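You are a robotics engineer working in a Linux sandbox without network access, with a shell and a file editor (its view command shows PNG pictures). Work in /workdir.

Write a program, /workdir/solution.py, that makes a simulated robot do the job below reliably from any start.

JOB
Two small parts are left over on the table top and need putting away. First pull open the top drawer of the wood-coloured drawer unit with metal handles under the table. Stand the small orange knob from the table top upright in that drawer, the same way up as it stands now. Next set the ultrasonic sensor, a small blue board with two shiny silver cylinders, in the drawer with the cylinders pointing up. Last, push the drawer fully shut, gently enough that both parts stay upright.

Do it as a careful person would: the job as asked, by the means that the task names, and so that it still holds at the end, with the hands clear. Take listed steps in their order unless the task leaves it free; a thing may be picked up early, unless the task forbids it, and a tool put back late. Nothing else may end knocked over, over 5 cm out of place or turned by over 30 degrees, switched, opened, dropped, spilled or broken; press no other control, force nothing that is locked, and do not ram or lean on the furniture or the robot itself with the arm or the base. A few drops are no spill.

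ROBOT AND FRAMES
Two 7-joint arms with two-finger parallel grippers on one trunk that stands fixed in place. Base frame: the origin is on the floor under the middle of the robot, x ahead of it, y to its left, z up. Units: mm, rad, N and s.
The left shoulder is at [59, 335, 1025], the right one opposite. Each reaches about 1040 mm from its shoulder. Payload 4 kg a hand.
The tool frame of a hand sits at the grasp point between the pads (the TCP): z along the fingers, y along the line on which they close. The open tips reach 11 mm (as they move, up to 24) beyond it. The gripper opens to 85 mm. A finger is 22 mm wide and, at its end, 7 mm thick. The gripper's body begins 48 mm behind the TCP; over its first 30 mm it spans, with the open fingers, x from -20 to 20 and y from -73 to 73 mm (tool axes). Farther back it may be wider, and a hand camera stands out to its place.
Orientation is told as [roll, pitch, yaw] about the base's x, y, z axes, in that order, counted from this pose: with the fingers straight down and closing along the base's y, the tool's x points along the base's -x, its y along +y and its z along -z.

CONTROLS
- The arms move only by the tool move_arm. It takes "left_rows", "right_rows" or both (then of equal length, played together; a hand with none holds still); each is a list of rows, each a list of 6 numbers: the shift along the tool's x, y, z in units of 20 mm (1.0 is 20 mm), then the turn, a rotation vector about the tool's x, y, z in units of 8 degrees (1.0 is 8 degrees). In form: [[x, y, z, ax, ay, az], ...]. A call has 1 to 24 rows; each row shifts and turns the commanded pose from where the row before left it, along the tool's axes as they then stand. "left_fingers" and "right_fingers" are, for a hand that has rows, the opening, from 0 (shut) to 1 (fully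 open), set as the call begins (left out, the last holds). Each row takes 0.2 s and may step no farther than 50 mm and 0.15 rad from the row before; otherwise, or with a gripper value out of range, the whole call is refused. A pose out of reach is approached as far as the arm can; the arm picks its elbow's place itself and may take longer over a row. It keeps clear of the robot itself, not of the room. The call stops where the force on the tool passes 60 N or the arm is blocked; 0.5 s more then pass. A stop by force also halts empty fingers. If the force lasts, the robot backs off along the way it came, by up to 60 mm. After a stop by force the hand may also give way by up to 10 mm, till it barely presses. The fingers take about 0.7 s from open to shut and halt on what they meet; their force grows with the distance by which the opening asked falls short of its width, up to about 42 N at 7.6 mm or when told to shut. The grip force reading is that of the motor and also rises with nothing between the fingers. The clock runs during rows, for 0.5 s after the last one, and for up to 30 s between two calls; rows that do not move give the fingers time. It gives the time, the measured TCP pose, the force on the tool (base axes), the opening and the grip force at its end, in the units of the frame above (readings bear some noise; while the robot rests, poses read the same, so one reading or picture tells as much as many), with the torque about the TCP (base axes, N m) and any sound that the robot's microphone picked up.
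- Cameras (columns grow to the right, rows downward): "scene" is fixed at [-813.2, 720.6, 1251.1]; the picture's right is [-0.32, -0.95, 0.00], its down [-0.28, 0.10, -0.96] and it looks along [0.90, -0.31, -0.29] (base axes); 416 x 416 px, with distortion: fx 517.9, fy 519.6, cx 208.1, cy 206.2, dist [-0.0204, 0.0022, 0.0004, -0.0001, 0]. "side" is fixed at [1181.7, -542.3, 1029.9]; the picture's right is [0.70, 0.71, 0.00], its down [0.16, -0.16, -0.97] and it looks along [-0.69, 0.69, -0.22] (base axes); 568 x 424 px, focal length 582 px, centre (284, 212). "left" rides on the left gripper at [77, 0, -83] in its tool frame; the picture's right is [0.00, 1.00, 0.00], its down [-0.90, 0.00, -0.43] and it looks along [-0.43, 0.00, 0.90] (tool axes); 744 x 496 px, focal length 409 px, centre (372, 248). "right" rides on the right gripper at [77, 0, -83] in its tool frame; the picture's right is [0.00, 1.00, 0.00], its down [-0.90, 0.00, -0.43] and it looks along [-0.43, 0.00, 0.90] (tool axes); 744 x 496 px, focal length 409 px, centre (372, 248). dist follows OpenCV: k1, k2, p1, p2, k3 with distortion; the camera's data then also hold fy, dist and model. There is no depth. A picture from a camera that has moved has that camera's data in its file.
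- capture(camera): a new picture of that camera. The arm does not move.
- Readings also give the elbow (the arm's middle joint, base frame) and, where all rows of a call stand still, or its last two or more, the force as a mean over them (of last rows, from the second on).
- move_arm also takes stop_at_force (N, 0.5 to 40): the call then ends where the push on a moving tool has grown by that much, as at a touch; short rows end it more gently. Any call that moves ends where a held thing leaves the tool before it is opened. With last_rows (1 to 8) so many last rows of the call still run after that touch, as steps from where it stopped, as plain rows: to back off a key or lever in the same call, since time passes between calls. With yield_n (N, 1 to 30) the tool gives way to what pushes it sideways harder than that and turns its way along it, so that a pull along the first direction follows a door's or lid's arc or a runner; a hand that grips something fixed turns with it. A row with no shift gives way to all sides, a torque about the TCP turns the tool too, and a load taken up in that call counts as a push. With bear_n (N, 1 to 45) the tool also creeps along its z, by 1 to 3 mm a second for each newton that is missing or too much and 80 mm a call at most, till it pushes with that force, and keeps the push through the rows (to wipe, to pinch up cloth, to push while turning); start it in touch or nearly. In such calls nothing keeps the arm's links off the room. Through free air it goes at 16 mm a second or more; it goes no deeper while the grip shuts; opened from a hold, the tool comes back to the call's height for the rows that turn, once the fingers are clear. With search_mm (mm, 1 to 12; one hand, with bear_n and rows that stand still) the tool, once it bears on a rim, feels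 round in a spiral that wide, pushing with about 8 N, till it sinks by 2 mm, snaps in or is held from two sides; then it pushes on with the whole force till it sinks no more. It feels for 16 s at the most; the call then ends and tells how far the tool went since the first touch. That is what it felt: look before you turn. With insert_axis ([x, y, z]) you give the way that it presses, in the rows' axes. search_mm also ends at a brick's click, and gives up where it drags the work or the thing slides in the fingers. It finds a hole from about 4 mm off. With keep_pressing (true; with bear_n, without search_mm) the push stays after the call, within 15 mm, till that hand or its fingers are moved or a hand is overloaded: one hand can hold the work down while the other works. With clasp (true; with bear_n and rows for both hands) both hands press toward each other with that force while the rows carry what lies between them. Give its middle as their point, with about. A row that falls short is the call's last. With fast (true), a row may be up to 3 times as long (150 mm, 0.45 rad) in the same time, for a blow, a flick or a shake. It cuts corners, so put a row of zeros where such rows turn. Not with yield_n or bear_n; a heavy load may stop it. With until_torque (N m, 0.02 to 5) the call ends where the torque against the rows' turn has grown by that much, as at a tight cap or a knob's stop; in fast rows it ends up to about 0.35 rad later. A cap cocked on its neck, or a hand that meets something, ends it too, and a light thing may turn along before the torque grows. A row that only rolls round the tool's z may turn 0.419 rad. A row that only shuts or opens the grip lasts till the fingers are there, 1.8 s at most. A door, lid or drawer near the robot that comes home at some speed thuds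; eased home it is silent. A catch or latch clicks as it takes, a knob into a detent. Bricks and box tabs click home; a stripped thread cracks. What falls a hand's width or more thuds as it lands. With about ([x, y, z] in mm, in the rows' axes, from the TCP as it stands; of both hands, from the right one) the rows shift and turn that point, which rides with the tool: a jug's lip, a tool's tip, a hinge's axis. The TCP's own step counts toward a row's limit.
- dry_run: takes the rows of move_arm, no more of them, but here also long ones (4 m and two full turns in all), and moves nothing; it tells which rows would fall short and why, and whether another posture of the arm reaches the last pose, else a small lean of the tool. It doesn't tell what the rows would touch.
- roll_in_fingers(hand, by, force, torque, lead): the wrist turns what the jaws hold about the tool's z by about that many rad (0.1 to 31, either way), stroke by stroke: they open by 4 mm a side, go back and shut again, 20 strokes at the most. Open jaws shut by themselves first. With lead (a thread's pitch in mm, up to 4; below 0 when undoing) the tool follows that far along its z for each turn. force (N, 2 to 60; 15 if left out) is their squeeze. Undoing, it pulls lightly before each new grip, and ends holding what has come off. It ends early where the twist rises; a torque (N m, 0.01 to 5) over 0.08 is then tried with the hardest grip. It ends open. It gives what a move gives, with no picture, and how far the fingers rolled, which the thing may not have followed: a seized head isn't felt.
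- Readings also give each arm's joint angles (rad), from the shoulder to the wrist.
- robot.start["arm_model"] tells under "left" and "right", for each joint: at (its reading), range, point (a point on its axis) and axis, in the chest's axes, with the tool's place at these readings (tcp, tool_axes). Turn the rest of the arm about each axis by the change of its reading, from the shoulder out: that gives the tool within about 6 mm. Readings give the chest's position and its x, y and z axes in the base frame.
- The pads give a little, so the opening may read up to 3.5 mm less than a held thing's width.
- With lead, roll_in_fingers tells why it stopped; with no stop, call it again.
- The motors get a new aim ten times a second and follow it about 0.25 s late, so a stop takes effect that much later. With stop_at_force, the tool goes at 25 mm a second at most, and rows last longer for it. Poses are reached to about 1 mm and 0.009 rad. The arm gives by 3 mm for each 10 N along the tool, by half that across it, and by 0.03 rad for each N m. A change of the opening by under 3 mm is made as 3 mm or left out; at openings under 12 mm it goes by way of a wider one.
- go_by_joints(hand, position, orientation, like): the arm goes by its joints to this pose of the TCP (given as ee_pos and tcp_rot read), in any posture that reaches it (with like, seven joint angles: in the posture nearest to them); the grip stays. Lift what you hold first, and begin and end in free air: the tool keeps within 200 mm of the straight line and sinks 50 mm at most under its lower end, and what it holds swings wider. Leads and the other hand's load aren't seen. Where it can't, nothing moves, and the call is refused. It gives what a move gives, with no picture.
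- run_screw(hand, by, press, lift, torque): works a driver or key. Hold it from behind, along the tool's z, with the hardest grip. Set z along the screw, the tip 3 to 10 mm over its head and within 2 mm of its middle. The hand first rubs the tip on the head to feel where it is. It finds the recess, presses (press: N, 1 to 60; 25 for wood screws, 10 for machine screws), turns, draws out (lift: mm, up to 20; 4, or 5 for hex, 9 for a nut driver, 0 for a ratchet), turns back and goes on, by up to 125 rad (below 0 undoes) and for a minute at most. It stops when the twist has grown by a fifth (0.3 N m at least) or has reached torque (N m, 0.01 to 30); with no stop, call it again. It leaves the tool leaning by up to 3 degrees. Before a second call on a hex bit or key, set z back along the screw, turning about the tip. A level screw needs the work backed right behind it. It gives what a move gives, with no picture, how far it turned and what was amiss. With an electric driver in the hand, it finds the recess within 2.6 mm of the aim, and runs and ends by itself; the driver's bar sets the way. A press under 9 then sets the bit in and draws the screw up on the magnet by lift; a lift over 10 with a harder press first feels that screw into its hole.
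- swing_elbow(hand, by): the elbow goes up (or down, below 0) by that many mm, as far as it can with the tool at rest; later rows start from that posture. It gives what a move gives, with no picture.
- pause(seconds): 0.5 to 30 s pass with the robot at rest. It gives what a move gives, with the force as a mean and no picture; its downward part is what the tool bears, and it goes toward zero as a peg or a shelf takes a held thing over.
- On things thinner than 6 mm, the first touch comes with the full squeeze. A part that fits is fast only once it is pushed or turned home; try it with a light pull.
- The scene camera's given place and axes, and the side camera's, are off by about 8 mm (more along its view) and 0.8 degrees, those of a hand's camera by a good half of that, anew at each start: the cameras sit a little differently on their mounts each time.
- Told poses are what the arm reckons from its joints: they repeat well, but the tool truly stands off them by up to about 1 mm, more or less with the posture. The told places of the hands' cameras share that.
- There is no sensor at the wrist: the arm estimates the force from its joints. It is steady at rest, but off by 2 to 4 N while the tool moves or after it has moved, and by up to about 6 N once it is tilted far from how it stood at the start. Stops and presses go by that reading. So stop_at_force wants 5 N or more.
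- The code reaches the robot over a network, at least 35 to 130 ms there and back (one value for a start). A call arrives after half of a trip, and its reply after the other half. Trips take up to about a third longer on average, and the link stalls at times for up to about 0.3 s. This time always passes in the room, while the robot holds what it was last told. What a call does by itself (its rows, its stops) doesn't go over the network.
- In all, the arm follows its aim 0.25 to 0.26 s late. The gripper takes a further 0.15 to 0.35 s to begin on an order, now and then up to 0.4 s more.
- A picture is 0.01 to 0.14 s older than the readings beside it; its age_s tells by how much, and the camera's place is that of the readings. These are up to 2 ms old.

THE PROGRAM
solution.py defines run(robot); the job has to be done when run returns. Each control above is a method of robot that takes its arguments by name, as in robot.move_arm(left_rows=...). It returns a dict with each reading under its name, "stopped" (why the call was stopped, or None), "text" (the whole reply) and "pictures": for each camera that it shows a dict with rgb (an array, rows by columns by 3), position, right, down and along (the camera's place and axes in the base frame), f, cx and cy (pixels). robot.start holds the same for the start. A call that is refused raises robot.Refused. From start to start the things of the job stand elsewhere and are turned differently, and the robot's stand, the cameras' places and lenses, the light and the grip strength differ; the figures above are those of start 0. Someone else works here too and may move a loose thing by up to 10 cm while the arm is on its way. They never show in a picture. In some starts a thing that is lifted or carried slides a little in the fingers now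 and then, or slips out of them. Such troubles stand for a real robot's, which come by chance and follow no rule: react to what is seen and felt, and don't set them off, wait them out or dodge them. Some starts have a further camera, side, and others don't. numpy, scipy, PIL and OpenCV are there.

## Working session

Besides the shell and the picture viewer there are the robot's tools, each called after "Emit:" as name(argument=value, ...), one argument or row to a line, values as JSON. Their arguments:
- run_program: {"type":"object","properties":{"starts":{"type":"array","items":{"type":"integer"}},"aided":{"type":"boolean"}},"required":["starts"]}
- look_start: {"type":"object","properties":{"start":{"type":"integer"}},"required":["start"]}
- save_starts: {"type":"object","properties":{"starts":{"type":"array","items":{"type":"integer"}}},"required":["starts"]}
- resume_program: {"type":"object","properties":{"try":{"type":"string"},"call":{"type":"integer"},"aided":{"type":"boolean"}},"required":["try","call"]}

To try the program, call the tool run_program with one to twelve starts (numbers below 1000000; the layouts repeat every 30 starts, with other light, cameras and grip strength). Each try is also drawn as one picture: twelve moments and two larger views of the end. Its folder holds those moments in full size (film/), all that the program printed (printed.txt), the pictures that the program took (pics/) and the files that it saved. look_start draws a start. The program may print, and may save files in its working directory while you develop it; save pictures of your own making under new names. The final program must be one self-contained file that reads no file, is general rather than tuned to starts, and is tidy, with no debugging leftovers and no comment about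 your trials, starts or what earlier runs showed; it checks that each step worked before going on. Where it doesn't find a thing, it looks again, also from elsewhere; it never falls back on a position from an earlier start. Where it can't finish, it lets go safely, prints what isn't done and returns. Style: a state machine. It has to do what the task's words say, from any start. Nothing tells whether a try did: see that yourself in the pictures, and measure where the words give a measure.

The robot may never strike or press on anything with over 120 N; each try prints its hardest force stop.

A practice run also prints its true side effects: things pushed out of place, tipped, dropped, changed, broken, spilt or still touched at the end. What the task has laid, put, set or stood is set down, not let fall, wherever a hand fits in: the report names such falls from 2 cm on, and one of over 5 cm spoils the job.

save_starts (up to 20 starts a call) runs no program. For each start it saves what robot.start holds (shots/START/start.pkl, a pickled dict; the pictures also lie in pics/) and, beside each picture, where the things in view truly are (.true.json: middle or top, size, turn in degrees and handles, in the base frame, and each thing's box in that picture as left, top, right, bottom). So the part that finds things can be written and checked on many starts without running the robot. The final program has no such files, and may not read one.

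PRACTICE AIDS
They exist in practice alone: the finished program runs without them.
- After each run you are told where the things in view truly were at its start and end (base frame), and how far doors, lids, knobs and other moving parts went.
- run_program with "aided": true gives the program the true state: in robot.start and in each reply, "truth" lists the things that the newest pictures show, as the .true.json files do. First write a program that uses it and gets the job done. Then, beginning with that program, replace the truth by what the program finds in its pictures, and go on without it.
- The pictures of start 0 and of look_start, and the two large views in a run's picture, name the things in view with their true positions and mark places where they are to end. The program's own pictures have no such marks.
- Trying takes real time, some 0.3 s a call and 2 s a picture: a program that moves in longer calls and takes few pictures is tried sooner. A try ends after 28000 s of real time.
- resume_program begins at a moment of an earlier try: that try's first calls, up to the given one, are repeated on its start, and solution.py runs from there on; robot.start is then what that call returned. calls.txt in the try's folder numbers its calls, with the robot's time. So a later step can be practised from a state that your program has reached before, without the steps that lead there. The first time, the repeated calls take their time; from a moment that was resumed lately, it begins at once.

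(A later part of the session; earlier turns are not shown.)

```bash
cd /workdir/dev && ls && wc -l p*.py && cat p0_head.py p2_motion.py
```

```text
aided.py
build.sh
cal.pkl
drop.py
explib.py
kin.py
lib.py
m2.py
meas.py
mo.py
mock.py
mp.py
p0_head.py
p1a_pics.py
p1b_handle.py
p1c_parts.py
p2_motion.py
p3_plan.py
p4_job.py
spy.py
srs.py
t1.py
t2.py
t3.py
tip.py
   65 p0_head.py
  152 p1a_pics.py
   31 p1b_handle.py
  182 p1c_parts.py
  370 p2_motion.py
  181 p3_plan.py
  456 p4_job.py
 1437 total
"""Put the orange knob and the ultrasonic sensor away in the top drawer, and shut it.

Lengths are in mm and angles in rad, in the robot's base frame unless stated.
"""
from collections import Counter
from dataclasses import dataclass, replace
from itertools import combinations, product

import cv2
import numpy as np
from scipy.optimize import least_squares
from scipy.spatial.transform import Rotation

HANDS = ("left", "right")
OTHER = {"left": "right", "right": "left"}
UP = np.array([0.0, 0.0, 1.0])
FINGERS_DOWN = np.diag([-1.0, 1.0, -1.0])
FULL_OPENING = 85.0
HALF_PAD = 11.0
CAMERA_AT = np.array([77.0, 0.0, -83.0])
CAMERA_LOOKS = np.array([-0.43, 0.0, 0.903])


class Trouble(Exception):
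    """A step did not work; the message says what was found."""


# ---------------------------------------------------------------- geometry

def unit(v):
    return v / np.linalg.norm(v, axis=-1, keepdims=True)


def wrap(angle):
    return (angle + np.pi) % (2 * np.pi) - np.pi


def heading(azimuth):
    return np.array([np.cos(azimuth), np.sin(azimuth), 0.0])


def azimuth_of(v):
    return float(np.arctan2(v[1], v[0]))


def turn_z(a):
    c, s, o = np.cos(a), np.sin(a), np.zeros_like(a)
    return np.stack([c, -s, o, s, c, o, o, o, o + 1], -1).reshape(np.shape(a) + (3, 3))


def turn_y(a):
    c, s, o = np.cos(a), np.sin(a), np.zeros_like(a)
    return np.stack([c, o, s, o, o + 1, o, -s, o, c], -1).reshape(np.shape(a) + (3, 3))


def tool_axes(azimuth, lean, roll=0.0):
    """Fingers leaning from straight down toward the azimuth; at roll 0 the camera is on top."""
    return turn_z(azimuth) @ turn_y(-lean) @ np.diag([1.0, -1.0, -1.0]) @ turn_z(roll)


def tip_reach(opening):
    """How far the finger tips reach beyond the TCP at this opening."""
    return np.sqrt(57.0 ** 2 - (opening / 2 - 5) ** 2) - 32.5


# ---------------------------------------------------------------- furniture

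def box_distance(points, boxes):
    """The distance from each point to the nearest box; negative inside."""
    gap = np.full(points.shape[:-1], np.inf)
    for low, high in boxes:
        outside = np.maximum(np.asarray(low) - points, points - np.asarray(high))
        distance = np.linalg.norm(np.maximum(outside, 0), axis=-1)
        gap = np.minimum(gap, distance + np.minimum(outside.max(-1), 0))
    return gap


@dataclass
class Table:
    top: float
    inward: np.ndarray      # level unit vector from the front edge into the table
    edge: float             # the front edge is where point @ inward equals this

    THICKNESS = 36.0

    @property
    def left(self):
        return np.cross(UP, self.inward)

    @property
    def axes(self):
        return np.column_stack([self.inward, self.left, UP])

    @property
    def azimuth(self):
        return azimuth_of(self.inward)

    @property
    def ahead(self):
        """How far along the edge the place straight ahead of the robot is."""
        return self.edge / self.inward[0] * self.left[0]

    def point(self, depth, along, height=0.0):
        return self.axes @ [self.edge + depth, along, self.top + height]

    def depth(self, points):
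        return points @ self.inward - self.edge

    def boxes(self):
        """The top, the frame under it and the tall things at the back, in the table's axes."""
        e, t = self.edge, self.top
        return [([e, -3000, t - 40], [3000, 3000, t]),
                ([e + 65, -3000, t - 135], [3000, 3000, t]),
                ([e + 125, -3000, 0], [3000, 3000, t]),
                ([e + 420, -3000, t], [3000, 3000, t + 200])]


@dataclass
class Drawer:
    """The drawer's parts are laid out from the middle of its handle, in the table's axes."""
    table: Table
    shut: np.ndarray
    pulled: float = 0.0

    FLOOR = -26.0
    BAR_RADIUS = 6.0
    BAR_LENGTH = 170.0
    INSIDE_FRONT = 70.0
    INSIDE_HALF_WIDTH = 163.0

    @property
    def handle(self):
        return self.shut - self.table.inward * self.pulled

    def point(self, behind, aside, above=0.0):
        return self.handle + self.table.axes @ [behind, aside, self.FLOOR + above]

    def local(self, points):
        return (points - self.handle) @ self.table.axes

    def covers(self, points, margin=0.0):
        """Whether these points lie over the drawer's floor."""
        at = self.local(points)
        return ((at[..., 0] > self.INSIDE_FRONT + margin)
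                & (np.abs(at[..., 1]) < self.INSIDE_HALF_WIDTH - margin))

    def boxes(self):
        w = self.INSIDE_HALF_WIDTH
        parts = [([-6, -90, -6], [36, 90, 6]),
                 ([36, -200, -60], [54, 200, 58]),
                 ([54, -w, -60], [self.INSIDE_FRONT, w, 33]),
                 ([54, w, -60], [600, w + 14, 33]),
                 ([54, -w - 14, -60], [600, -w, 33]),
                 ([54, -w, -60], [600, w, self.FLOOR])]
        origin = self.handle @ self.table.axes
        return [(origin + low, origin + high) for low, high in parts]


class Room:
    """What is known of the furniture, for keeping the arms clear of it."""

    TRUNK = [([-120, -470, 680], [160, 470, 740]), ([-90, -90, 0], [90, 90, 740])]

    def __init__(self):
        self.table = None
        self.drawer = None

    def clearance(self, centres, radii):
        """The smallest gap between the furniture and a set of balls (last but one axis)."""
        gap = box_distance(centres, self.TRUNK)
        if self.table:
            boxes = self.table.boxes() + (self.drawer.boxes() if self.drawer else [])
            gap = np.minimum(gap, box_distance(centres @ self.table.axes, boxes))
        return (gap - radii).min(-1)

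    def catches(self, points):
        """Whether the table or the open drawer lies under these points."""
        return (self.table.depth(points) > 15) | self.drawer.covers(points, 35)


# ---------------------------------------------------------------- arms

# Balls (x, y, z, radius in the tool frame) round the hand behind its fingers.
HAND_BALLS = np.array([
    [0, 0, -65, 28], [0, 48, -75, 22], [0, -48, -75, 22], [0, 0, -100, 42], [0, 0, -135, 44],
    [82, 0, -93, 26], [-44, 0, -98, 26], [58, 24, -152, 26], [58, -24, -152, 26],
    [0, 0, -185, 44], [0, 0, -245, 46]], float)


def finger_balls(opening):
    y, tip = opening / 2, tip_reach(opening)
    return np.array([[0, side * (y + out), tip - back, radius] for side in (-1, 1)
                     for out, back, radius in ((3, 8, 12), (7, 35, 15), (17, 62, 20))])


class Kinematics:
    """One arm as a shoulder, an elbow and a wrist, with the swing of the elbow left free."""

    SWINGS = np.radians(np.arange(-80.0, 81.0, 5.0))
    COMFORT = np.array([0.5, 0.4, 1.3, 0.25, 1.3, 0.5, 1.0])

    def __init__(self, start, hand):
        model = start["arm_model"][hand]
        chest, origin = np.array(start["chest axes"]).T, np.array(start["chest position"])
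        points = np.array(model["point"]) @ chest.T + origin
        axes = np.array(model["axis"]) @ chest.T
        upper, fore = points[3] - points[1], points[5] - points[3]
        tool = chest @ model["tcp"] + origin - points[5]
        self.low, self.high = np.array(model["range"]).T
        self.shoulder = np.array([points[0, 0], points[0, 1], points[1, 2]])
        self.lengths = np.linalg.norm([upper, fore, tool], axis=1)
        self.signs = np.sign([axes[0, 2], 1, axes[2] @ upper, 1, axes[4] @ fore, 1, axes[6] @ tool])

    def forward(self, joints):
        """Elbow, wrist, TCP and tool axes for any array of postures."""
        a = np.moveaxis(np.asarray(joints) * self.signs, -1, 0)
        axes = turn_z(a[0]) @ turn_y(a[1])
        elbow = self.shoulder + axes[..., 2] * self.lengths[0]
        axes = axes @ turn_z(a[2]) @ turn_y(a[3])
        wrist = elbow + axes[..., 2] * self.lengths[1]
        axes = axes @ turn_z(a[4]) @ turn_y(a[5]) @ turn_z(a[6] + np.pi)
        return elbow, wrist, wrist + axes[..., 2] * self.lengths[2], axes

    def stretch(self, position, axes):
        """The wrist's distance from the shoulder as a share of the most there can be."""
        wrist = position - axes[:, 2] * self.lengths[2]
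        return np.linalg.norm(wrist - self.shoulder) / self.lengths[:2].sum()

    def postures(self, position, axes):
        """The postures for a pose, by wrist bend and elbow swing, and how awkward each is."""
        upper, fore, tool = self.lengths
        line = position - axes[:, 2] * tool - self.shoulder
        span = np.clip(np.linalg.norm(line), upper - fore + 1, upper + fore - 1)
        along = unit(line)
        above = unit(UP - along * along[2])
        spread = np.arccos((upper ** 2 + span ** 2 - fore ** 2) / (2 * upper * span))
        arm = along * np.cos(spread) + np.sin(spread) * (
            np.outer(np.cos(self.SWINGS), above) + np.outer(np.sin(self.SWINGS), np.cross(above, along)))
        a1, a2 = np.arctan2(arm[:, 1], arm[:, 0]), np.arccos(arm[:, 2])
        frame = turn_z(a1) @ turn_y(a2)
        forearm = np.einsum("nji,nj->ni", frame, unit(along * span - arm * upper))
        a3, a4 = np.arctan2(forearm[:, 1], forearm[:, 0]), np.arccos(forearm[:, 2])
        rest = (frame @ turn_z(a3) @ turn_y(a4)).transpose(0, 2, 1) @ axes @ turn_z(np.pi)
        a5 = np.arctan2(rest[:, 1, 2], rest[:, 0, 2])
        a6 = np.arccos(np.clip(rest[:, 2, 2], -1, 1))
        a7 = np.arctan2(rest[:, 2, 1], -rest[:, 2, 0])
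        joints = self.signs * np.concatenate([
            np.column_stack([a1, a2, a3, a4, a5, a6, a7]),
            np.column_stack([a1, a2, a3, a4, wrap(a5 + np.pi), -a6, wrap(a7 + np.pi)])])
        spare = np.minimum(joints - self.low, self.high - joints)
        cost = 4 * (np.maximum(self.COMFORT - spare, 0) ** 2).sum(1) + 0.4 * np.tile(self.SWINGS, 2) ** 2
        cost += 0.15 * joints[:, 4] ** 2
        cost[spare.min(1) < 0.04] = np.inf
        if self.stretch(position, axes) > 0.98:
            cost[:] = np.inf
        return joints, cost

    def balls(self, joints, opening):
        """Centres and radii of balls that cover the arm in these postures."""
        elbow, wrist, tcp, axes = self.forward(joints)
        hand = np.vstack([finger_balls(opening), HAND_BALLS])
        links = [a + (b - a) * share for a, b in ((self.shoulder, elbow), (elbow, wrist))
                 for share in (0.25, 0.5, 0.75, 1.0)]
        centres = np.concatenate([tcp[..., None, :] + hand[:, :3] @ np.swapaxes(axes, -1, -2),
                                  np.stack(links, -2)], -2)
        return centres, np.concatenate([hand[:, 3], [55, 55, 60, 70, 55, 48, 45, 50]])


class Arms:
    """Moves the two arms and keeps their latest readings."""

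    def __init__(self, robot, room):
        self.robot, self.room = robot, room
        self.reading = robot.start
        self.model = {hand: Kinematics(robot.start, hand) for hand in HANDS}
        self.random = np.random.default_rng(0)

    def position(self, hand):
        return np.array(self.reading[hand + "_ee_pos"], float)

    def axes(self, hand):
        return Rotation.from_euler("xyz", self.reading[hand + "_tcp_rot"]).as_matrix() @ FINGERS_DOWN

    def joints(self, hand):
        return np.array(self.reading[hand + "_joint angles"], float)

    def opening(self, hand):
        return float(self.reading[hand + "_opening"])

    def play(self, hand, rows, **options):
        """Runs rows of any number; returns why they were stopped, or None."""
        rows = np.asarray(rows, float).tolist()
        for first in range(0, len(rows), 24):
            self.reading = self.robot.move_arm(**{hand + "_rows": rows[first:first + 24]}, **options)
            if self.reading["stopped"]:
                return self.reading["stopped"]
        return None

    def grip(self, hand, opening):
        """Sets the fingers; returns the opening that they reach."""
        self.play(hand, np.zeros((4, 6)), **{hand + "_fingers": min(opening / FULL_OPENING, 1.0)})
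        return self.opening(hand)

    def rows_to(self, hand, position, axes, step):
        begin = self.axes(hand)
        shift = position - self.position(hand)
        turn = np.zeros(3) if axes is None else Rotation.from_matrix(begin.T @ axes).as_rotvec()
        count = int(max(np.linalg.norm(shift) / step, np.linalg.norm(turn) / 0.08)) + 1
        frames = begin @ Rotation.from_rotvec(np.outer(np.arange(count) / count, turn)).as_matrix()
        return np.hstack([shift @ frames / 20, np.tile(turn / np.radians(8), (count, 1))]) / count

    def slide(self, hand, position, axes=None, step=15.0):
        """Moves the tool on a straight line, so many mm to a row."""
        stopped = self.play(hand, self.rows_to(hand, position, axes, step))
        if stopped or np.linalg.norm(self.position(hand) - position) > 8:
            raise Trouble(stopped or f"the {hand} hand fell short of its aim")

    def feel(self, hand, position, axes=None, step=2.0, force=6.0):
        """Moves the tool slowly on a straight line; tells whether it was stopped on the way."""
        return bool(self.play(hand, self.rows_to(hand, position, axes, step), stop_at_force=force))

    def clearance(self, hand, joints):
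        """How far this arm, in these postures, stays from the furniture and the rest of the robot."""
        other = OTHER[hand]
        centres, radii = self.model[hand].balls(joints, self.opening(hand))
        others, other_radii = self.model[other].balls(self.joints(other), self.opening(other))
        gap = self.room.clearance(centres, radii)
        for centre, radius in zip(others[9:], other_radii[9:]):
            apart = np.linalg.norm(centres - centre, axis=-1) - radii - radius
            gap = np.minimum(gap, apart.min(-1) - 20)
        for model, below in product(self.model.values(), (0, 100, 200)):
            apart = np.linalg.norm(centres - model.shoulder + below * UP, axis=-1) - radii - 80
            gap = np.minimum(gap, apart[..., :-8].min(-1))
        return gap

    def sequence(self, hand, poses):
        """The best postures for poses that follow on one another, and how awkward they are."""
        joints, costs = map(np.array, zip(*(self.model[hand].postures(*pose) for pose in poses)))
        steps = np.abs(np.diff(joints, axis=0)).max(-1, initial=0)
        cost = costs.max(0) + (np.maximum(steps - 0.5, 0) ** 2).sum(0)
        best = np.argmin(cost + 0.01 * np.abs(joints[0] - self.joints(hand)).sum(1))
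        return joints[:, best], cost[best]

    def posture(self, hand, poses):
        path, cost = self.sequence(hand, poses)
        return path[0], cost

    def route(self, hand, goal, carrying):
        """Postures that lead clear of everything to the goal, or None. A load stays over furniture."""
        model, begin = self.model[hand], self.joints(hand)
        ends = np.array([begin, goal])
        wanted = min(40.0, self.clearance(hand, ends).min() - 2)
        ceiling = model.forward(ends)[2][:, 2].max() + 15
        shares = np.linspace(0, 1, 16)[:, None]
        best, middle = (np.inf, None), ends.mean(0)
        for spread in (0.0, 0.12, 0.25, 0.12, 0.5, 0.12, 0.06):
            vias = middle + spread * self.random.normal(size=(150 if spread else 1, 7))
            vias = np.clip(vias, model.low + 0.1, model.high - 0.1)[:, None]
            paths = np.concatenate([begin + (vias - begin) * shares, vias + (goal - vias) * shares], 1)
            fault = np.maximum(wanted - self.clearance(hand, paths).min(1), 0)
            if carrying:
                _, _, tcp, axes = model.forward(paths)
                fault += 40 * (~self.room.catches(tcp)).mean(1)
                fault += 0.1 * np.maximum(tcp[..., 2].max(1) - ceiling, 0)
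                fault += 20 * np.maximum(np.abs(axes[..., 2, 1]).max(1) - 0.25, 0)
            if spread == 0 and fault[0] == 0:
                return [goal]
            cost = fault + 3 * np.linalg.norm(vias[:, 0] - ends.mean(0), axis=1)
            pick = np.argmin(cost)
            if cost[pick] < best[0]:
                best, middle = (cost[pick], paths[pick]), vias[pick, 0]
        return [middle, goal] if self.clearance(hand, best[1]).min() > min(wanted, 18.0) - 3 else None

    def swing(self, hand, goal, pose=None, splits=3):
        """Goes by the joints to a posture; a way that is too bowed for one move is halved."""
        model, begin = self.model[hand], self.joints(hand)
        shares = np.linspace(0, 1, 12)[:, None]
        way = model.forward(begin + (goal - begin) * shares)[2]
        bow = np.linalg.norm(way - way[0] - (way[-1] - way[0]) * shares, axis=1).max()
        sag = way[[0, -1], 2].min() - way[:, 2].min()
        if (bow < 160 and sag < 35) or not splits:
            position, axes = pose or model.forward(goal)[2:]
            angles = Rotation.from_matrix(axes @ FINGERS_DOWN).as_euler("xyz")
            try:
                self.reading = self.robot.go_by_joints(
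                    hand=hand, position=position.tolist(), orientation=angles.tolist(), like=goal.tolist())
            except self.robot.Refused:
                if not splits:
                    raise
            else:
                if self.reading["stopped"]:
                    raise Trouble(self.reading["stopped"])
                return
        self.swing(hand, (begin + goal) / 2, None, splits - 1)
        self.swing(hand, goal, pose, splits - 1)

    def travel(self, hand, position, axes, then=(), carrying=False):
        """Goes through free air to a pose, in a posture that also suits the poses that follow."""
        goal, cost = self.posture(hand, [(position, axes), *then])
        if not np.isfinite(cost):
            raise Trouble(f"a pose is out of reach of the {hand} arm")
        route = self.route(hand, goal, carrying) or self.route(hand, goal, carrying)
        if route is None and not carrying:
            for joints in self.route(hand, self.posture(hand, [self.rest(hand)])[0], False) or []:
                self.swing(hand, joints)
            route = self.route(hand, goal, False)
        if route is None:
            raise Trouble(f"no clear way for the {hand} arm")
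        for joints in route:
            self.swing(hand, joints, (position, axes) if joints is goal else None)

    def viewpoint(self, hand, aim, azimuth, lean, roll, distance):
        """A pose that points the camera at a place as nearly in the way asked as can be, or None."""
        best = (np.inf, None)
        for turn, tilt, scale in product((0, -0.3, 0.3, -0.6, 0.6), (0, -0.15, 0.15, -0.3, 0.3, -0.5, 0.5),
                                         (1, 0.85, 1.15, 0.7)):
            cost = 3 * turn ** 2 + 8 * tilt ** 2 + 6 * (scale - 1) ** 2
            if cost < best[0]:
                axes = tool_axes(azimuth + turn, lean + tilt, roll)
                position = aim - axes @ (CAMERA_AT + CAMERA_LOOKS * distance * scale)
                joints, awkward = self.posture(hand, [(position, axes)])
                if cost + awkward < best[0] and self.room.clearance(
                        *self.model[hand].balls(joints, FULL_OPENING)) > 40:
                    best = (cost + awkward, (position, axes))
        return best[1]

    def rest(self, hand):
        """A pose out of the way, high on the arm's own side."""
        shoulder = self.model[hand].shoulder
        azimuth = 0.7 * np.sign(shoulder[1])
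        return shoulder + 400 * heading(azimuth) + 20 * UP, tool_axes(azimuth, 0.2)

    def park(self, hand):
        if np.linalg.norm(self.rest(hand)[0] - self.position(hand)) > 20:
            self.travel(hand, *self.rest(hand))
```

```bash
cd /workdir/dev && cat p3_plan.py p4_job.py
```

```text
# ---------------------------------------------------------------- plans

PITCH = np.radians(70.0)    # turns a part far enough to settle on its next face


@dataclass
class Stroke:
    """How a hand holds the handle: it straightens up as the drawer comes out from under the table."""
    hand: str
    drawer: Drawer
    roll: float
    skew: float
    length: float

    FLAT_RUN = 100.0

    def pose(self, pulled, back=0.0):
        table = self.drawer.table
        lean = np.interp(pulled, [self.FLAT_RUN, self.length], np.radians([55, 27]))
        axes = tool_axes(table.azimuth, lean, self.roll) @ turn_y(self.skew)
        return self.drawer.shut - table.inward * pulled - axes[:, 2] * back, axes

    def poses(self):
        """From the approach to the shut drawer to the retreat from the open one."""
        along = [self.pose(pulled) for pulled in np.linspace(0, self.length, 5)]
        return [self.pose(0, 90), *along, self.pose(self.length, 65)]


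def plan_stroke(arms, drawer, hands):
    """The hand, hold and length of pull that suit the arms best."""
    best = (np.inf, None)
    for hand, roll, skew, length in product(hands, (np.pi / 2, -np.pi / 2), (0, 0.3, 0.55),
                                            (340, 320, 300, 280, 260)):
        stroke = Stroke(hand, drawer, roll, -skew, length)
        cost = 0.025 * (340 - length) + 1.5 * skew
        if cost >= best[0]:
            continue
        poses = stroke.poses()
        path, awkward = arms.sequence(hand, poses)
        centres, radii = arms.model[hand].balls(path, 20)
        gap = (box_distance(centres, Room.TRUNK) - radii).min()
        cost += awkward + 0.15 * max(35 - gap, 0)
        if cost < best[0] and gap > 10:
            best = (cost, stroke)
    if best[1] is None:
        raise Trouble("neither hand can work the drawer")
    return best[1]


@dataclass
class Grasp:
    """A hand's hold on a part that stands on a level surface, the finger tips just clear of it."""
    hand: str
    foot: np.ndarray
    azimuth: float
    lean: float
    width: float
    opening: float

    TIP_GAP = 3.0

    def pose(self, up=0.0, back=0.0):
        axes, low_side = tool_axes(self.azimuth, self.lean), -np.copysign(HALF_PAD, self.lean)
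        corner = (self.foot + (self.TIP_GAP + up) * UP
                  + heading(self.azimuth) * low_side * np.cos(2 * self.lean))
        return corner - axes @ [low_side, 0.0, tip_reach(self.width) + back], axes

    def touch_down(self):
        """How far below its pose the hand is when the open fingers meet the surface."""
        return self.TIP_GAP + (tip_reach(self.width) - tip_reach(self.opening)) * np.cos(self.lean)

    def footprint(self):
        """Points of the surface that the fingers cover on their way in."""
        aside = np.linspace(self.width / 2 + 7, self.opening / 2 + 12, 6)
        return grid(self.foot, heading(self.azimuth), heading(self.azimuth + np.pi / 2),
                    np.arange(-26.0, 15.0, 4.0), np.concatenate([aside, -aside]))

    def gap(self, room):
        """How far the hand stays from the furniture on its way in, the surface left out."""
        position, axes = self.pose()
        way = position - np.outer([0, 40, 80, 130], axes[:, 2])[:, None]
        fingers = finger_balls(self.opening)
        centres = way + fingers[:, :3] @ axes.T
        centres[..., 2] = np.maximum(centres[..., 2], self.foot[2] + fingers[:, 3] + 27)
        return min(room.clearance(way + HAND_BALLS[:, :3] @ axes.T, HAND_BALLS[:, 3]).min(),
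                   room.clearance(centres, fingers[:, 3]).min() + 4)

    def cost(self, arms):
        """How tight and awkward this hold is; infinite if it cannot be taken."""
        gap = self.gap(arms.room)
        if gap < 5:
            return np.inf
        path, awkward = arms.sequence(self.hand, [self.pose(back=110), self.pose()])
        centres, radii = arms.model[self.hand].balls(path, self.opening)
        if arms.room.clearance(centres[:, -8:], radii[-8:]).min() < 10:
            return np.inf
        stretch = arms.model[self.hand].stretch(*self.pose())
        return awkward + 0.1 * max(35 - gap, 0) + 30 * max(stretch - 0.95, 0)


def cheapest(options, further_cost):
    """The best of some (cost, option) pairs once a further, slow cost is added, with its whole cost."""
    best = (np.inf, None)
    for cost, option in sorted(options, key=lambda pair: pair[0]):
        if cost >= best[0]:
            break
        cost += further_cost(option)
        if cost < best[0]:
            best = (cost, option)
    return best


def holds(part, shoulder):
    """Ways to take a part as it lies: (azimuth, width, cost, pitches that turn it toward upright)."""
    seen = part.seen
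    if part.depth is None and seen.lie != "on its side":
        around = azimuth_of(seen.foot - shoulder) + np.radians(np.arange(-180, 180, 20))
        ways = [(azimuth, part.width, 0.0, (PITCH, -PITCH)) for azimuth in around]
    else:
        side = seen.lie == "on its side"
        across = 16.0 if side else part.depth
        ways = [(seen.azimuth, part.width, 0.0, (PITCH,) if side else (PITCH, -PITCH)),
                (seen.azimuth + np.pi, part.width, 0.0, (-PITCH,) if side else (PITCH, -PITCH)),
                (seen.azimuth + np.pi / 2, across, 1.5, ()), (seen.azimuth - np.pi / 2, across, 1.5, ())]
    return [(*way[:3], ()) for way in ways] if seen.lie == "upright" else ways


def plan_place(arms, grasp, spots, facing=None):
    """Where among the (cost, foot) spots a part held like this is best set down, and at what cost.

    A part that is still to be righted has its top toward facing, counted from the hand's azimuth;
    it is put where the hand can come at it from that side.
    """
    shoulder = arms.model[grasp.hand].shoulder
    most = 60 if grasp.lean > 0 and facing is None else 180
    options = [(cost + 0.2 * abs(turn), replace(grasp, foot=foot, azimuth=azimuth_of(foot - shoulder) + turn))
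               for cost, foot in spots for turn in np.radians(np.arange(-most, most + 1, 20))]

    def further_cost(place):
        cost = place.cost(arms)
        if facing is not None and np.isfinite(cost):
            cost += replace(place, azimuth=place.azimuth + facing + np.pi, lean=np.radians(40)).cost(arms)
        return cost

    return cheapest(options, further_cost)


def plan_move(arms, part, patch, hands, spots, failed):
    """The best grasp for a part and the place to take it to, or None. A tipped part is turned on the way."""
    seen, options, places = part.seen, [], {}
    upright = seen.lie == "upright"
    for hand in hands:
        shoulder = arms.model[hand].shoulder
        for (azimuth, width, cost, pitches), spare in product(holds(part, shoulder), (22.0, 12.0)):
            grasp = Grasp(hand, seen.foot, azimuth, 0.0, width, width + spare + 8 * (width == part.depth))
            cost += (22 - spare) / 10 + 12 * patch.clutter(grasp.footprint())
            cost += 0.2 * abs(wrap(azimuth - azimuth_of(seen.foot - shoulder)))
            cost += sum(4 * np.cos((azimuth - other.azimuth) / 2) ** 20 for other in failed
                        if np.linalg.norm(other.foot - grasp.foot) < 15)
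            for lean, pitch in product(np.radians(np.arange(-35, 56, 5)), (0.0, *pitches)):
                if pitch == 0 and lean > 0:
                    effort = 3 * abs(lean - np.radians(25)) + 6 * (not upright)
                elif pitch != 0 and -0.62 < lean + pitch < 0.97:
                    effort = 0.0
                else:
                    continue
                options.append((cost + effort, (replace(grasp, lean=lean), pitch)))

    def place_for(grasp, pitch):
        facing = None if upright or pitch else round(wrap(seen.azimuth - grasp.azimuth), 1)
        key = (grasp.hand, round(grasp.lean + pitch, 2), grasp.width, grasp.opening, facing)
        if key not in places:
            places[key] = plan_place(arms, replace(grasp, lean=grasp.lean + pitch), spots, facing)
        return places[key]

    def further_cost(option):
        cost = option[0].cost(arms)
        return cost + place_for(*option)[0] if np.isfinite(cost) else cost

    best = cheapest(options, further_cost)[1]
    return best and (best[0], place_for(*best)[1])


# ---------------------------------------------------------------- the job

class Job:
    """A state machine. Each state is a method that returns the next state, or raises Trouble."""

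    USUAL_TABLE_HEIGHT = 750.0      # only to aim the first views; the height is then measured
    CARRY_HEIGHT = 40.0
    VISITS = 8                      # of one state for one part, before the job is given up

    def __init__(self, robot):
        self.robot = robot
        self.room = Room()
        self.arms = Arms(robot, self.room)
        self.mounts = {hand: np.zeros(6) for hand in HANDS}
        self.hands = []             # those whose cameras have been measured
        self.hand = HANDS[0]        # the one at work
        self.overview = []
        self.patch = None           # the surface round the part that is to be taken
        self.parts = make_parts()
        self.stroke = None
        self.grasp = None
        self.place = None
        self.failed_grasps = []
        self.failed_places = []
        self.on_handle = False
        self.holding = False
        self.opened = False
        self.shut = False
        self.visits = Counter()

    @property
    def table(self):
        return self.room.table

    @property
    def drawer(self):
        return self.room.drawer

    @property
    def part(self):
        """The first part that is not yet put away, or None."""
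        return next((part for part in self.parts if not part.stowed), None)

    def run(self):
        state = self.find_table
        while state:
            key = (state.__name__, self.part and self.part.name)
            self.visits[key] += 1
            if self.visits[key] > self.VISITS:
                state = self.give_up
            try:
                state = state()
            except (Trouble, self.robot.Refused) as trouble:
                print(f"{state.__name__}: {trouble}")
                state = self.recover

    # ------------------------------------------------------------ looking

    def picture(self, hand, shots=None):
        shots = shots or self.robot.capture(camera=hand)["pictures"]
        return Picture(shots[hand], self.mounts[hand], self.arms.position(hand),
                       self.arms.axes(hand), self.arms.opening(hand))

    def use(self, hand):
        self.arms.park(OTHER[hand])
        self.hand = hand

    def look(self, aim, lean, distance, azimuth=None, roll=0.0, hands=None):
        """A picture of a place, by the nearest hand that can take it. Lean and roll are in degrees."""
        def remoteness(hand):
            return np.linalg.norm(self.arms.model[hand].shoulder - aim) - 100 * (hand == self.hand)

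        for hand in sorted(hands or self.hands, key=remoteness):
            toward = azimuth_of(aim - self.arms.model[hand].shoulder) if azimuth is None else azimuth
            pose = self.arms.viewpoint(hand, aim, toward, np.radians(lean), np.radians(roll), distance)
            if pose:
                self.use(hand)
                self.arms.travel(hand, *pose)
                if self.arms.opening(hand) < 60:
                    self.arms.grip(hand, 70)
                return self.picture(hand)
        return None

    def in_drawer(self, foot):
        return foot[2] < self.table.top - 50

    def spot(self, part, picture, centre, reach, tipped=False):
        """The best sighting of a part near a place on the table or in the drawer, or None."""
        if not picture:
            return None
        in_drawer = self.in_drawer(centre)
        patch = Patch(picture, centre if in_drawer else np.append(centre[:2], self.table.top), reach)
        for find in (part.find, part.find_tipped)[:1 + tipped]:
            found = [seen for seen in find(patch) if (self.drawer.covers(seen.foot) if in_drawer
                                                      else 0 < self.table.depth(seen.foot) < 450)]
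            if found:
                return max(found, key=lambda seen: seen.score)
        return None

    def drawer_middle(self):
        """The middle of as much of the drawer's floor as is out from under the table."""
        return self.drawer.point((Drawer.INSIDE_FRONT - self.table.depth(self.drawer.handle)) / 2, 0.0)

    def spots(self):
        """(cost, foot) for places in the drawer and, dearer, for bare places on the table over it."""
        spots = []
        for behind, aside in product(range(120, 260, 15), range(-100, 101, 25)):
            foot = self.drawer.point(behind, aside)
            spots.append((0.01 * max(self.table.depth(foot) + 40, 0) + 0.003 * abs(abs(aside) - 50), foot))
        middle = self.drawer.shut @ self.table.left
        patches = [Patch(picture, self.table.point(80, middle), 1) for picture, _ in self.overview]
        for depth, along in product((55, 100), range(-120, 241, 60)):
            foot = self.table.point(depth, middle + along)
            if min(patch.clutter(level_grid(foot, 45, 5.0)) for patch in patches) < 0.03:
                spots.append((8 + 0.003 * abs(along), foot))
        taken = [part.seen.foot for part in self.parts if part.seen and part is not self.part]
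        taken += [place.foot for place in self.failed_places]
        return [(cost, foot) for cost, foot in spots if all(np.linalg.norm(foot - other) > 85 for other in taken)]

    # ------------------------------------------------------------ states: the table and the drawer

    def find_table(self):
        if self.visits["find_table", self.part.name] == 1:
            pictures = [self.picture(hand, self.robot.start["pictures"]) for hand in HANDS]
        else:
            pictures = []
            for hand, turn in product(HANDS, (-0.7, 0.0, 0.7)):
                aim = self.arms.model[hand].shoulder * [1, 0.5, 0] + 650 * heading(turn)
                pictures.append(self.look(aim + self.USUAL_TABLE_HEIGHT * UP, 45, 480, hands=[hand]))
        self.room.table = find_edge([picture for picture in pictures if picture], self.USUAL_TABLE_HEIGHT)
        if not self.table:
            raise Trouble("the table's edge is not in sight")
        return self.measure_table

    def measure_table(self):
        """Three views by each hand that reaches the table give its height and the cameras' mounts."""
        heights, self.hands, self.overview = [], [], []
        shift = (0, 120, -120)[(self.visits["measure_table", self.part.name] - 1) % 3]
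        for hand in HANDS:
            shoulder = self.arms.model[hand].shoulder
            if self.table.depth(shoulder) < -800:
                continue
            along, away = shoulder @ self.table.left, 100 - self.table.depth(shoulder)
            inboard = np.sign(self.table.ahead - along)
            along += inboard * np.sqrt(max(650 ** 2 - away ** 2, 130 ** 2))
            for further in (shift, shift + 150):
                aim = self.table.point(100, along + inboard * further)
                pictures = [self.look(aim, lean, distance, roll=roll, hands=[hand])
                            for lean, roll, distance in ((55, 0, 400), (20, 80, 320), (20, -80, 320))]
                height = all(pictures) and calibrate(pictures, self.table, aim)
                if height:
                    heights.append(height)
                    self.hands.append(hand)
                    self.overview += [(picture, aim) for picture in pictures]
                    break
        if not heights or np.ptp(heights) > 8:
            raise Trouble("the views of the table do not agree on its height")
        self.table.top = float(np.mean(heights))
        self.room.table = fit_edge([picture for picture, _ in self.overview], self.table) or self.table
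        return self.find_handle

    def top_handle(self, aim, lean, distance):
        picture = self.look(aim, lean, distance, self.table.azimuth)
        return next(iter(find_handles(picture, self.table)), None) if picture else None

    def find_handle(self):
        """Looks along under the table for the highest handle, then nearer till two views agree."""
        if self.drawer:
            aims = [self.drawer.handle] * 2
        else:
            aims = [self.table.point(100, self.table.ahead / 3 + along, -250)
                    for along in (-100, -350, 150, -600, 400)]
        for aim in aims:
            bar = self.top_handle(aim, 60, 400)
            for lean, distance in ((75, 240), (62, 300), (70, 270)):
                if bar is None:
                    break
                before, bar = bar, self.top_handle(bar, lean, distance)
                if bar is not None and np.linalg.norm(bar - before) < 8:
                    return self.note_handle((2 * bar + before) / 3)
        raise Trouble("the top drawer's handle is not in sight")

    def note_handle(self, bar):
        if self.stroke and self.drawer.pulled > 0:
            self.drawer.pulled = max((self.drawer.shut - bar) @ self.table.inward, 0.0)
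            self.drawer.shut = bar + self.table.inward * self.drawer.pulled
        else:
            self.room.drawer = Drawer(self.table, bar)
            self.stroke = plan_stroke(self.arms, self.drawer, self.hands)
        return self.shut_drawer if self.opened else self.open_drawer

    def take_handle(self):
        arms, stroke, pulled = self.arms, self.stroke, self.drawer.pulled
        self.use(stroke.hand)
        way = stroke.poses() if pulled < stroke.length / 2 else stroke.poses()[::-1]
        arms.travel(self.hand, *stroke.pose(pulled, 80), then=way[1:])
        arms.grip(self.hand, 36)
        self.on_handle = True
        if arms.feel(self.hand, *stroke.pose(pulled), step=6, force=12):
            raise Trouble("the fingers met something on their way to the handle")
        arms.grip(self.hand, 0)
        self.check_handle()

    def check_handle(self):
        if not 7 < self.arms.opening(self.hand) < 16:
            raise Trouble("the handle is not in the fingers")

    def draw(self, pulled, step):
        """Moves the held drawer till it stands out by this much."""
        try:
            self.arms.slide(self.hand, *self.stroke.pose(pulled), step=step)
        finally:
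            self.drawer.pulled = (self.drawer.shut - self.arms.position(self.hand)) @ self.table.inward
        self.check_handle()

    def leave_handle(self):
        self.arms.grip(self.hand, 30)
        self.on_handle = False
        self.back_away(70)

    def back_away(self, distance):
        arms = self.arms
        arms.slide(self.hand, arms.position(self.hand) - distance * arms.axes(self.hand)[:, 2])

    def open_drawer(self):
        self.take_handle()
        if self.drawer.pulled < Stroke.FLAT_RUN:
            self.draw(Stroke.FLAT_RUN, 10)
        self.draw(self.stroke.length, 12)
        self.opened = True
        self.leave_handle()
        return self.find_part

    def shut_drawer(self):
        """Pushes slowly, and the last of the way by feel, till the drawer goes no farther."""
        self.take_handle()
        for pulled, step in ((Stroke.FLAT_RUN, 8), (15.0, 6)):
            if self.drawer.pulled > pulled:
                self.draw(pulled, step)
        home = self.arms.feel(self.hand, *self.stroke.pose(-15), step=1.5, force=14)
        self.drawer.pulled = (self.drawer.shut - self.arms.position(self.hand)) @ self.table.inward
        if not home or self.drawer.pulled > 4:
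            raise Trouble("the drawer did not come home")
        self.leave_handle()
        return self.check_drawer

    def check_drawer(self):
        """Sees that the drawer has stayed where it was pushed."""
        for lean, distance in ((75, 240), (62, 300), (70, 270)):
            bar = self.top_handle(self.drawer.handle, lean, distance)
            if bar is not None and np.linalg.norm(bar - self.drawer.shut) < 6:
                self.shut = True
                return self.finish
        raise Trouble("the handle is not seen where the shut drawer has it")

    # ------------------------------------------------------------ states: the parts

    def hints(self, part):
        """Places where the part may be: where it was, then what earlier and new pictures suggest."""
        if part.seen:
            yield part.seen.foot
        else:
            found = [self.spot(part, picture, aim, 350) for picture, aim in self.overview]
            for seen in sorted(filter(None, found), key=lambda seen: -seen.score)[:2]:
                yield seen.foot
        middle = self.drawer.shut @ self.table.left
        table = [self.table.point(160, middle + along) for along in (0, 300, -250, 600)]
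        drawer = [self.drawer_middle() + self.table.left * aside for aside in (-70, 70) if part.handled]
        places = drawer + table if part.seen and self.in_drawer(part.seen.foot) else table[:1] + drawer + table[1:]
        for lean, place in product((25, 45), places):
            in_drawer = self.in_drawer(place)
            picture = self.look(place, lean, 280 if in_drawer else 360)
            seen = self.spot(part, picture, place, 170 if in_drawer else 330, tipped=in_drawer)
            if seen:
                yield seen.foot

    def find_part(self):
        """Follows each hint till the part is seen from straight above."""
        part = self.part
        for hint in self.hints(part):
            for _ in range(3):
                picture = self.look(hint, 25, 220 if part.handled else 270)
                seen = self.spot(part, picture, hint, 150, tipped=part.handled)
                if not seen:
                    break
                if np.linalg.norm(seen.foot - hint) < (50 if seen.lie == "upright" else 15):
                    part.seen, self.patch = seen, Patch(picture, seen.foot, 1)
                    return self.plan_part
                hint = seen.foot
        print(f"The {part.name} is nowhere to be seen.")
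        return self.give_up

    def plan_part(self):
        part = self.part
        move = plan_move(self.arms, part, self.patch, self.hands, self.spots(), self.failed_grasps)
        if part.seen.lie == "upright" and self.in_drawer(part.seen.foot):
            tried = any(np.linalg.norm(grasp.foot - part.seen.foot) < 15 for grasp in self.failed_grasps)
            if tried or not move or move[0].gap(self.room) < 15:
                print(f"The {part.name} has come to stand in the drawer where it is best left alone.")
                part.stowed = True
                return self.check_parts
        if not move:
            print(f"No hand can take the {part.name} where it is.")
            return self.give_up
        self.grasp, self.place = move
        return self.approach_part

    def follow_part(self, tolerance):
        """Looks whether the part is still before the fingers, and aims the grasp at it anew."""
        part, grasp = self.part, self.grasp
        seen = self.spot(part, self.picture(self.hand), part.seen.foot, 45)
        turn = seen and wrap(2 * (seen.azimuth - part.seen.azimuth)) / 2
        if not seen or np.linalg.norm(seen.foot - part.seen.foot) > tolerance or abs(turn) > 0.15:
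            raise Trouble(f"the {part.name} is not seen where it was")
        part.seen = seen
        grasp.foot, grasp.azimuth = seen.foot, grasp.azimuth + turn

    def approach_part(self):
        arms, grasp = self.arms, self.grasp
        self.use(grasp.hand)
        self.failed_grasps.append(grasp)
        arms.travel(self.hand, *grasp.pose(back=110), then=[grasp.pose()])
        arms.grip(self.hand, grasp.opening)
        upright = self.part.seen.lie == "upright"
        if upright:
            self.follow_part(12)
        arms.slide(self.hand, *grasp.pose(up=15, back=12))
        if upright:
            self.follow_part(6)
        return self.take_part

    def take_part(self):
        """Feels for the surface on both sides of the part, rises a little, grips and lifts."""
        arms, grasp = self.arms, self.grasp
        touched = arms.feel(self.hand, *grasp.pose(up=-14))
        height = arms.position(self.hand)[2] - grasp.pose()[0][2] + grasp.touch_down()
        if not touched or height > 5:
            raise Trouble("the fingers did not come down on the bare surface")
        arms.slide(self.hand, *grasp.pose(up=height))
        width = arms.grip(self.hand, 0)
        if abs(width - grasp.width) > 4.5:
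            arms.grip(self.hand, grasp.opening)
            raise Trouble(f"the fingers closed to {width:.0f} mm, which is not the {self.part.name}")
        self.failed_grasps.clear()
        self.holding = self.part.handled = True
        arms.slide(self.hand, *grasp.pose(up=self.CARRY_HEIGHT), step=10)
        return self.carry_part

    def check_hold(self):
        if self.arms.opening(self.hand) < 10:
            raise Trouble(f"the {self.part.name} is no longer in the fingers")

    def carry_part(self):
        """Carries the part low over the table, and past its edge only where the drawer lies below."""
        arms, place = self.arms, self.place
        self.check_hold()
        to_drawer = self.in_drawer(place.foot)
        way = [place.pose(back=130) if to_drawer else place.pose(up=self.CARRY_HEIGHT), place.pose()]
        here = arms.position(self.hand)
        aside = self.drawer.local(here)[1]
        if to_drawer and not self.in_drawer(here) and abs(aside) > 130:
            foot = self.table.point(50, self.drawer.shut @ self.table.left + 70 * np.sign(aside))
            stop = replace(place, foot=foot).pose(up=self.CARRY_HEIGHT)
            if np.isfinite(arms.posture(self.hand, [stop, *way])[1]):
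                arms.travel(self.hand, *stop, then=way, carrying=True)
        arms.travel(self.hand, *way[0], then=way[1:], carrying=True)
        self.check_hold()
        return self.set_part_down

    def set_part_down(self):
        """Lowers the part till it stands on the surface, and only then lets go."""
        arms, place, part = self.arms, self.place, self.part
        upright = part.seen.lie == "upright"
        self.failed_places.append(place)
        arms.slide(self.hand, *place.pose(up=10 if upright else 22, back=10))
        touched = arms.feel(self.hand, *place.pose(up=-10))
        self.check_hold()
        if not touched or arms.position(self.hand)[2] > place.pose(up=14 if upright else 22)[0][2]:
            raise Trouble(f"the {part.name} did not come to stand")
        self.failed_places.pop()
        arms.grip(self.hand, min(arms.opening(self.hand) + 18, place.opening + 2))
        self.holding = False
        part.seen = Sighting(place.foot, 0.0)
        part.stowed = upright and self.in_drawer(place.foot)
        self.back_away(130)
        return self.check_parts if part.stowed else self.find_part

    def check_parts(self):
        """Sees that all that has been put away stands upright in the drawer."""
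        picture = self.picture(self.hand)
        for part in self.parts:
            if part.stowed:
                seen = self.spot(part, picture, part.seen.foot, 60)
                for lean, distance in ((25, 260), (40, 300)):
                    seen = seen or self.spot(part, self.look(part.seen.foot, lean, distance), part.seen.foot, 100)
                part.seen, part.stowed = seen or part.seen, bool(seen)
        return self.find_part if self.part else self.shut_drawer

    # ------------------------------------------------------------ states: endings and mishaps

    def recover(self):
        """Frees the hand and takes the job up again at the step that failed."""
        arms = self.arms
        if self.on_handle:
            self.leave_handle()
            return self.find_handle
        if self.holding and arms.grip(self.hand, 0) < 10:
            self.holding = False
            below = arms.position(self.hand)
            over_table = self.table.depth(below) > 0 and not self.in_drawer(below)
            self.part.seen = Sighting(np.append(below[:2], self.table.top) if over_table
                                      else self.drawer_middle(), 0.0)
        if self.table and arms.clearance(self.hand, arms.joints(self.hand)) < 30:
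            self.back_away(70)
        if self.holding:
            self.place = plan_place(arms, self.place, self.spots())[1] or self.place
            return self.carry_part
        if not self.table:
            return self.find_table
        if not self.hands:
            return self.measure_table
        if self.opened and self.part:
            return self.find_part
        return self.find_handle

    def give_up(self):
        """Sets down what is held, lets go and stands clear."""
        arms = self.arms
        try:
            if self.on_handle:
                self.leave_handle()
            if self.holding:
                arms.feel(self.hand, arms.position(self.hand) - 350 * UP, step=4)
                arms.grip(self.hand, arms.opening(self.hand) + 18)
                self.back_away(70)
        except (Trouble, self.robot.Refused) as trouble:
            print(f"give_up: {trouble}")
        return self.finish()

    def finish(self):
        for hand in (self.hand, OTHER[self.hand]):
            try:
                self.arms.park(hand)
            except (Trouble, self.robot.Refused) as trouble:
                print(f"finish: {trouble}")
        steps = [("opening the drawer", self.opened),
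                 *((f"putting the {part.name} away", part.stowed) for part in self.parts),
                 ("shutting the drawer", self.shut)]
        undone = [step for step, done in steps if not done]
        print("Not done: " + ", ".join(undone) + "." if undone else "The job is done.")


def run(robot):
    Job(robot).run()
```

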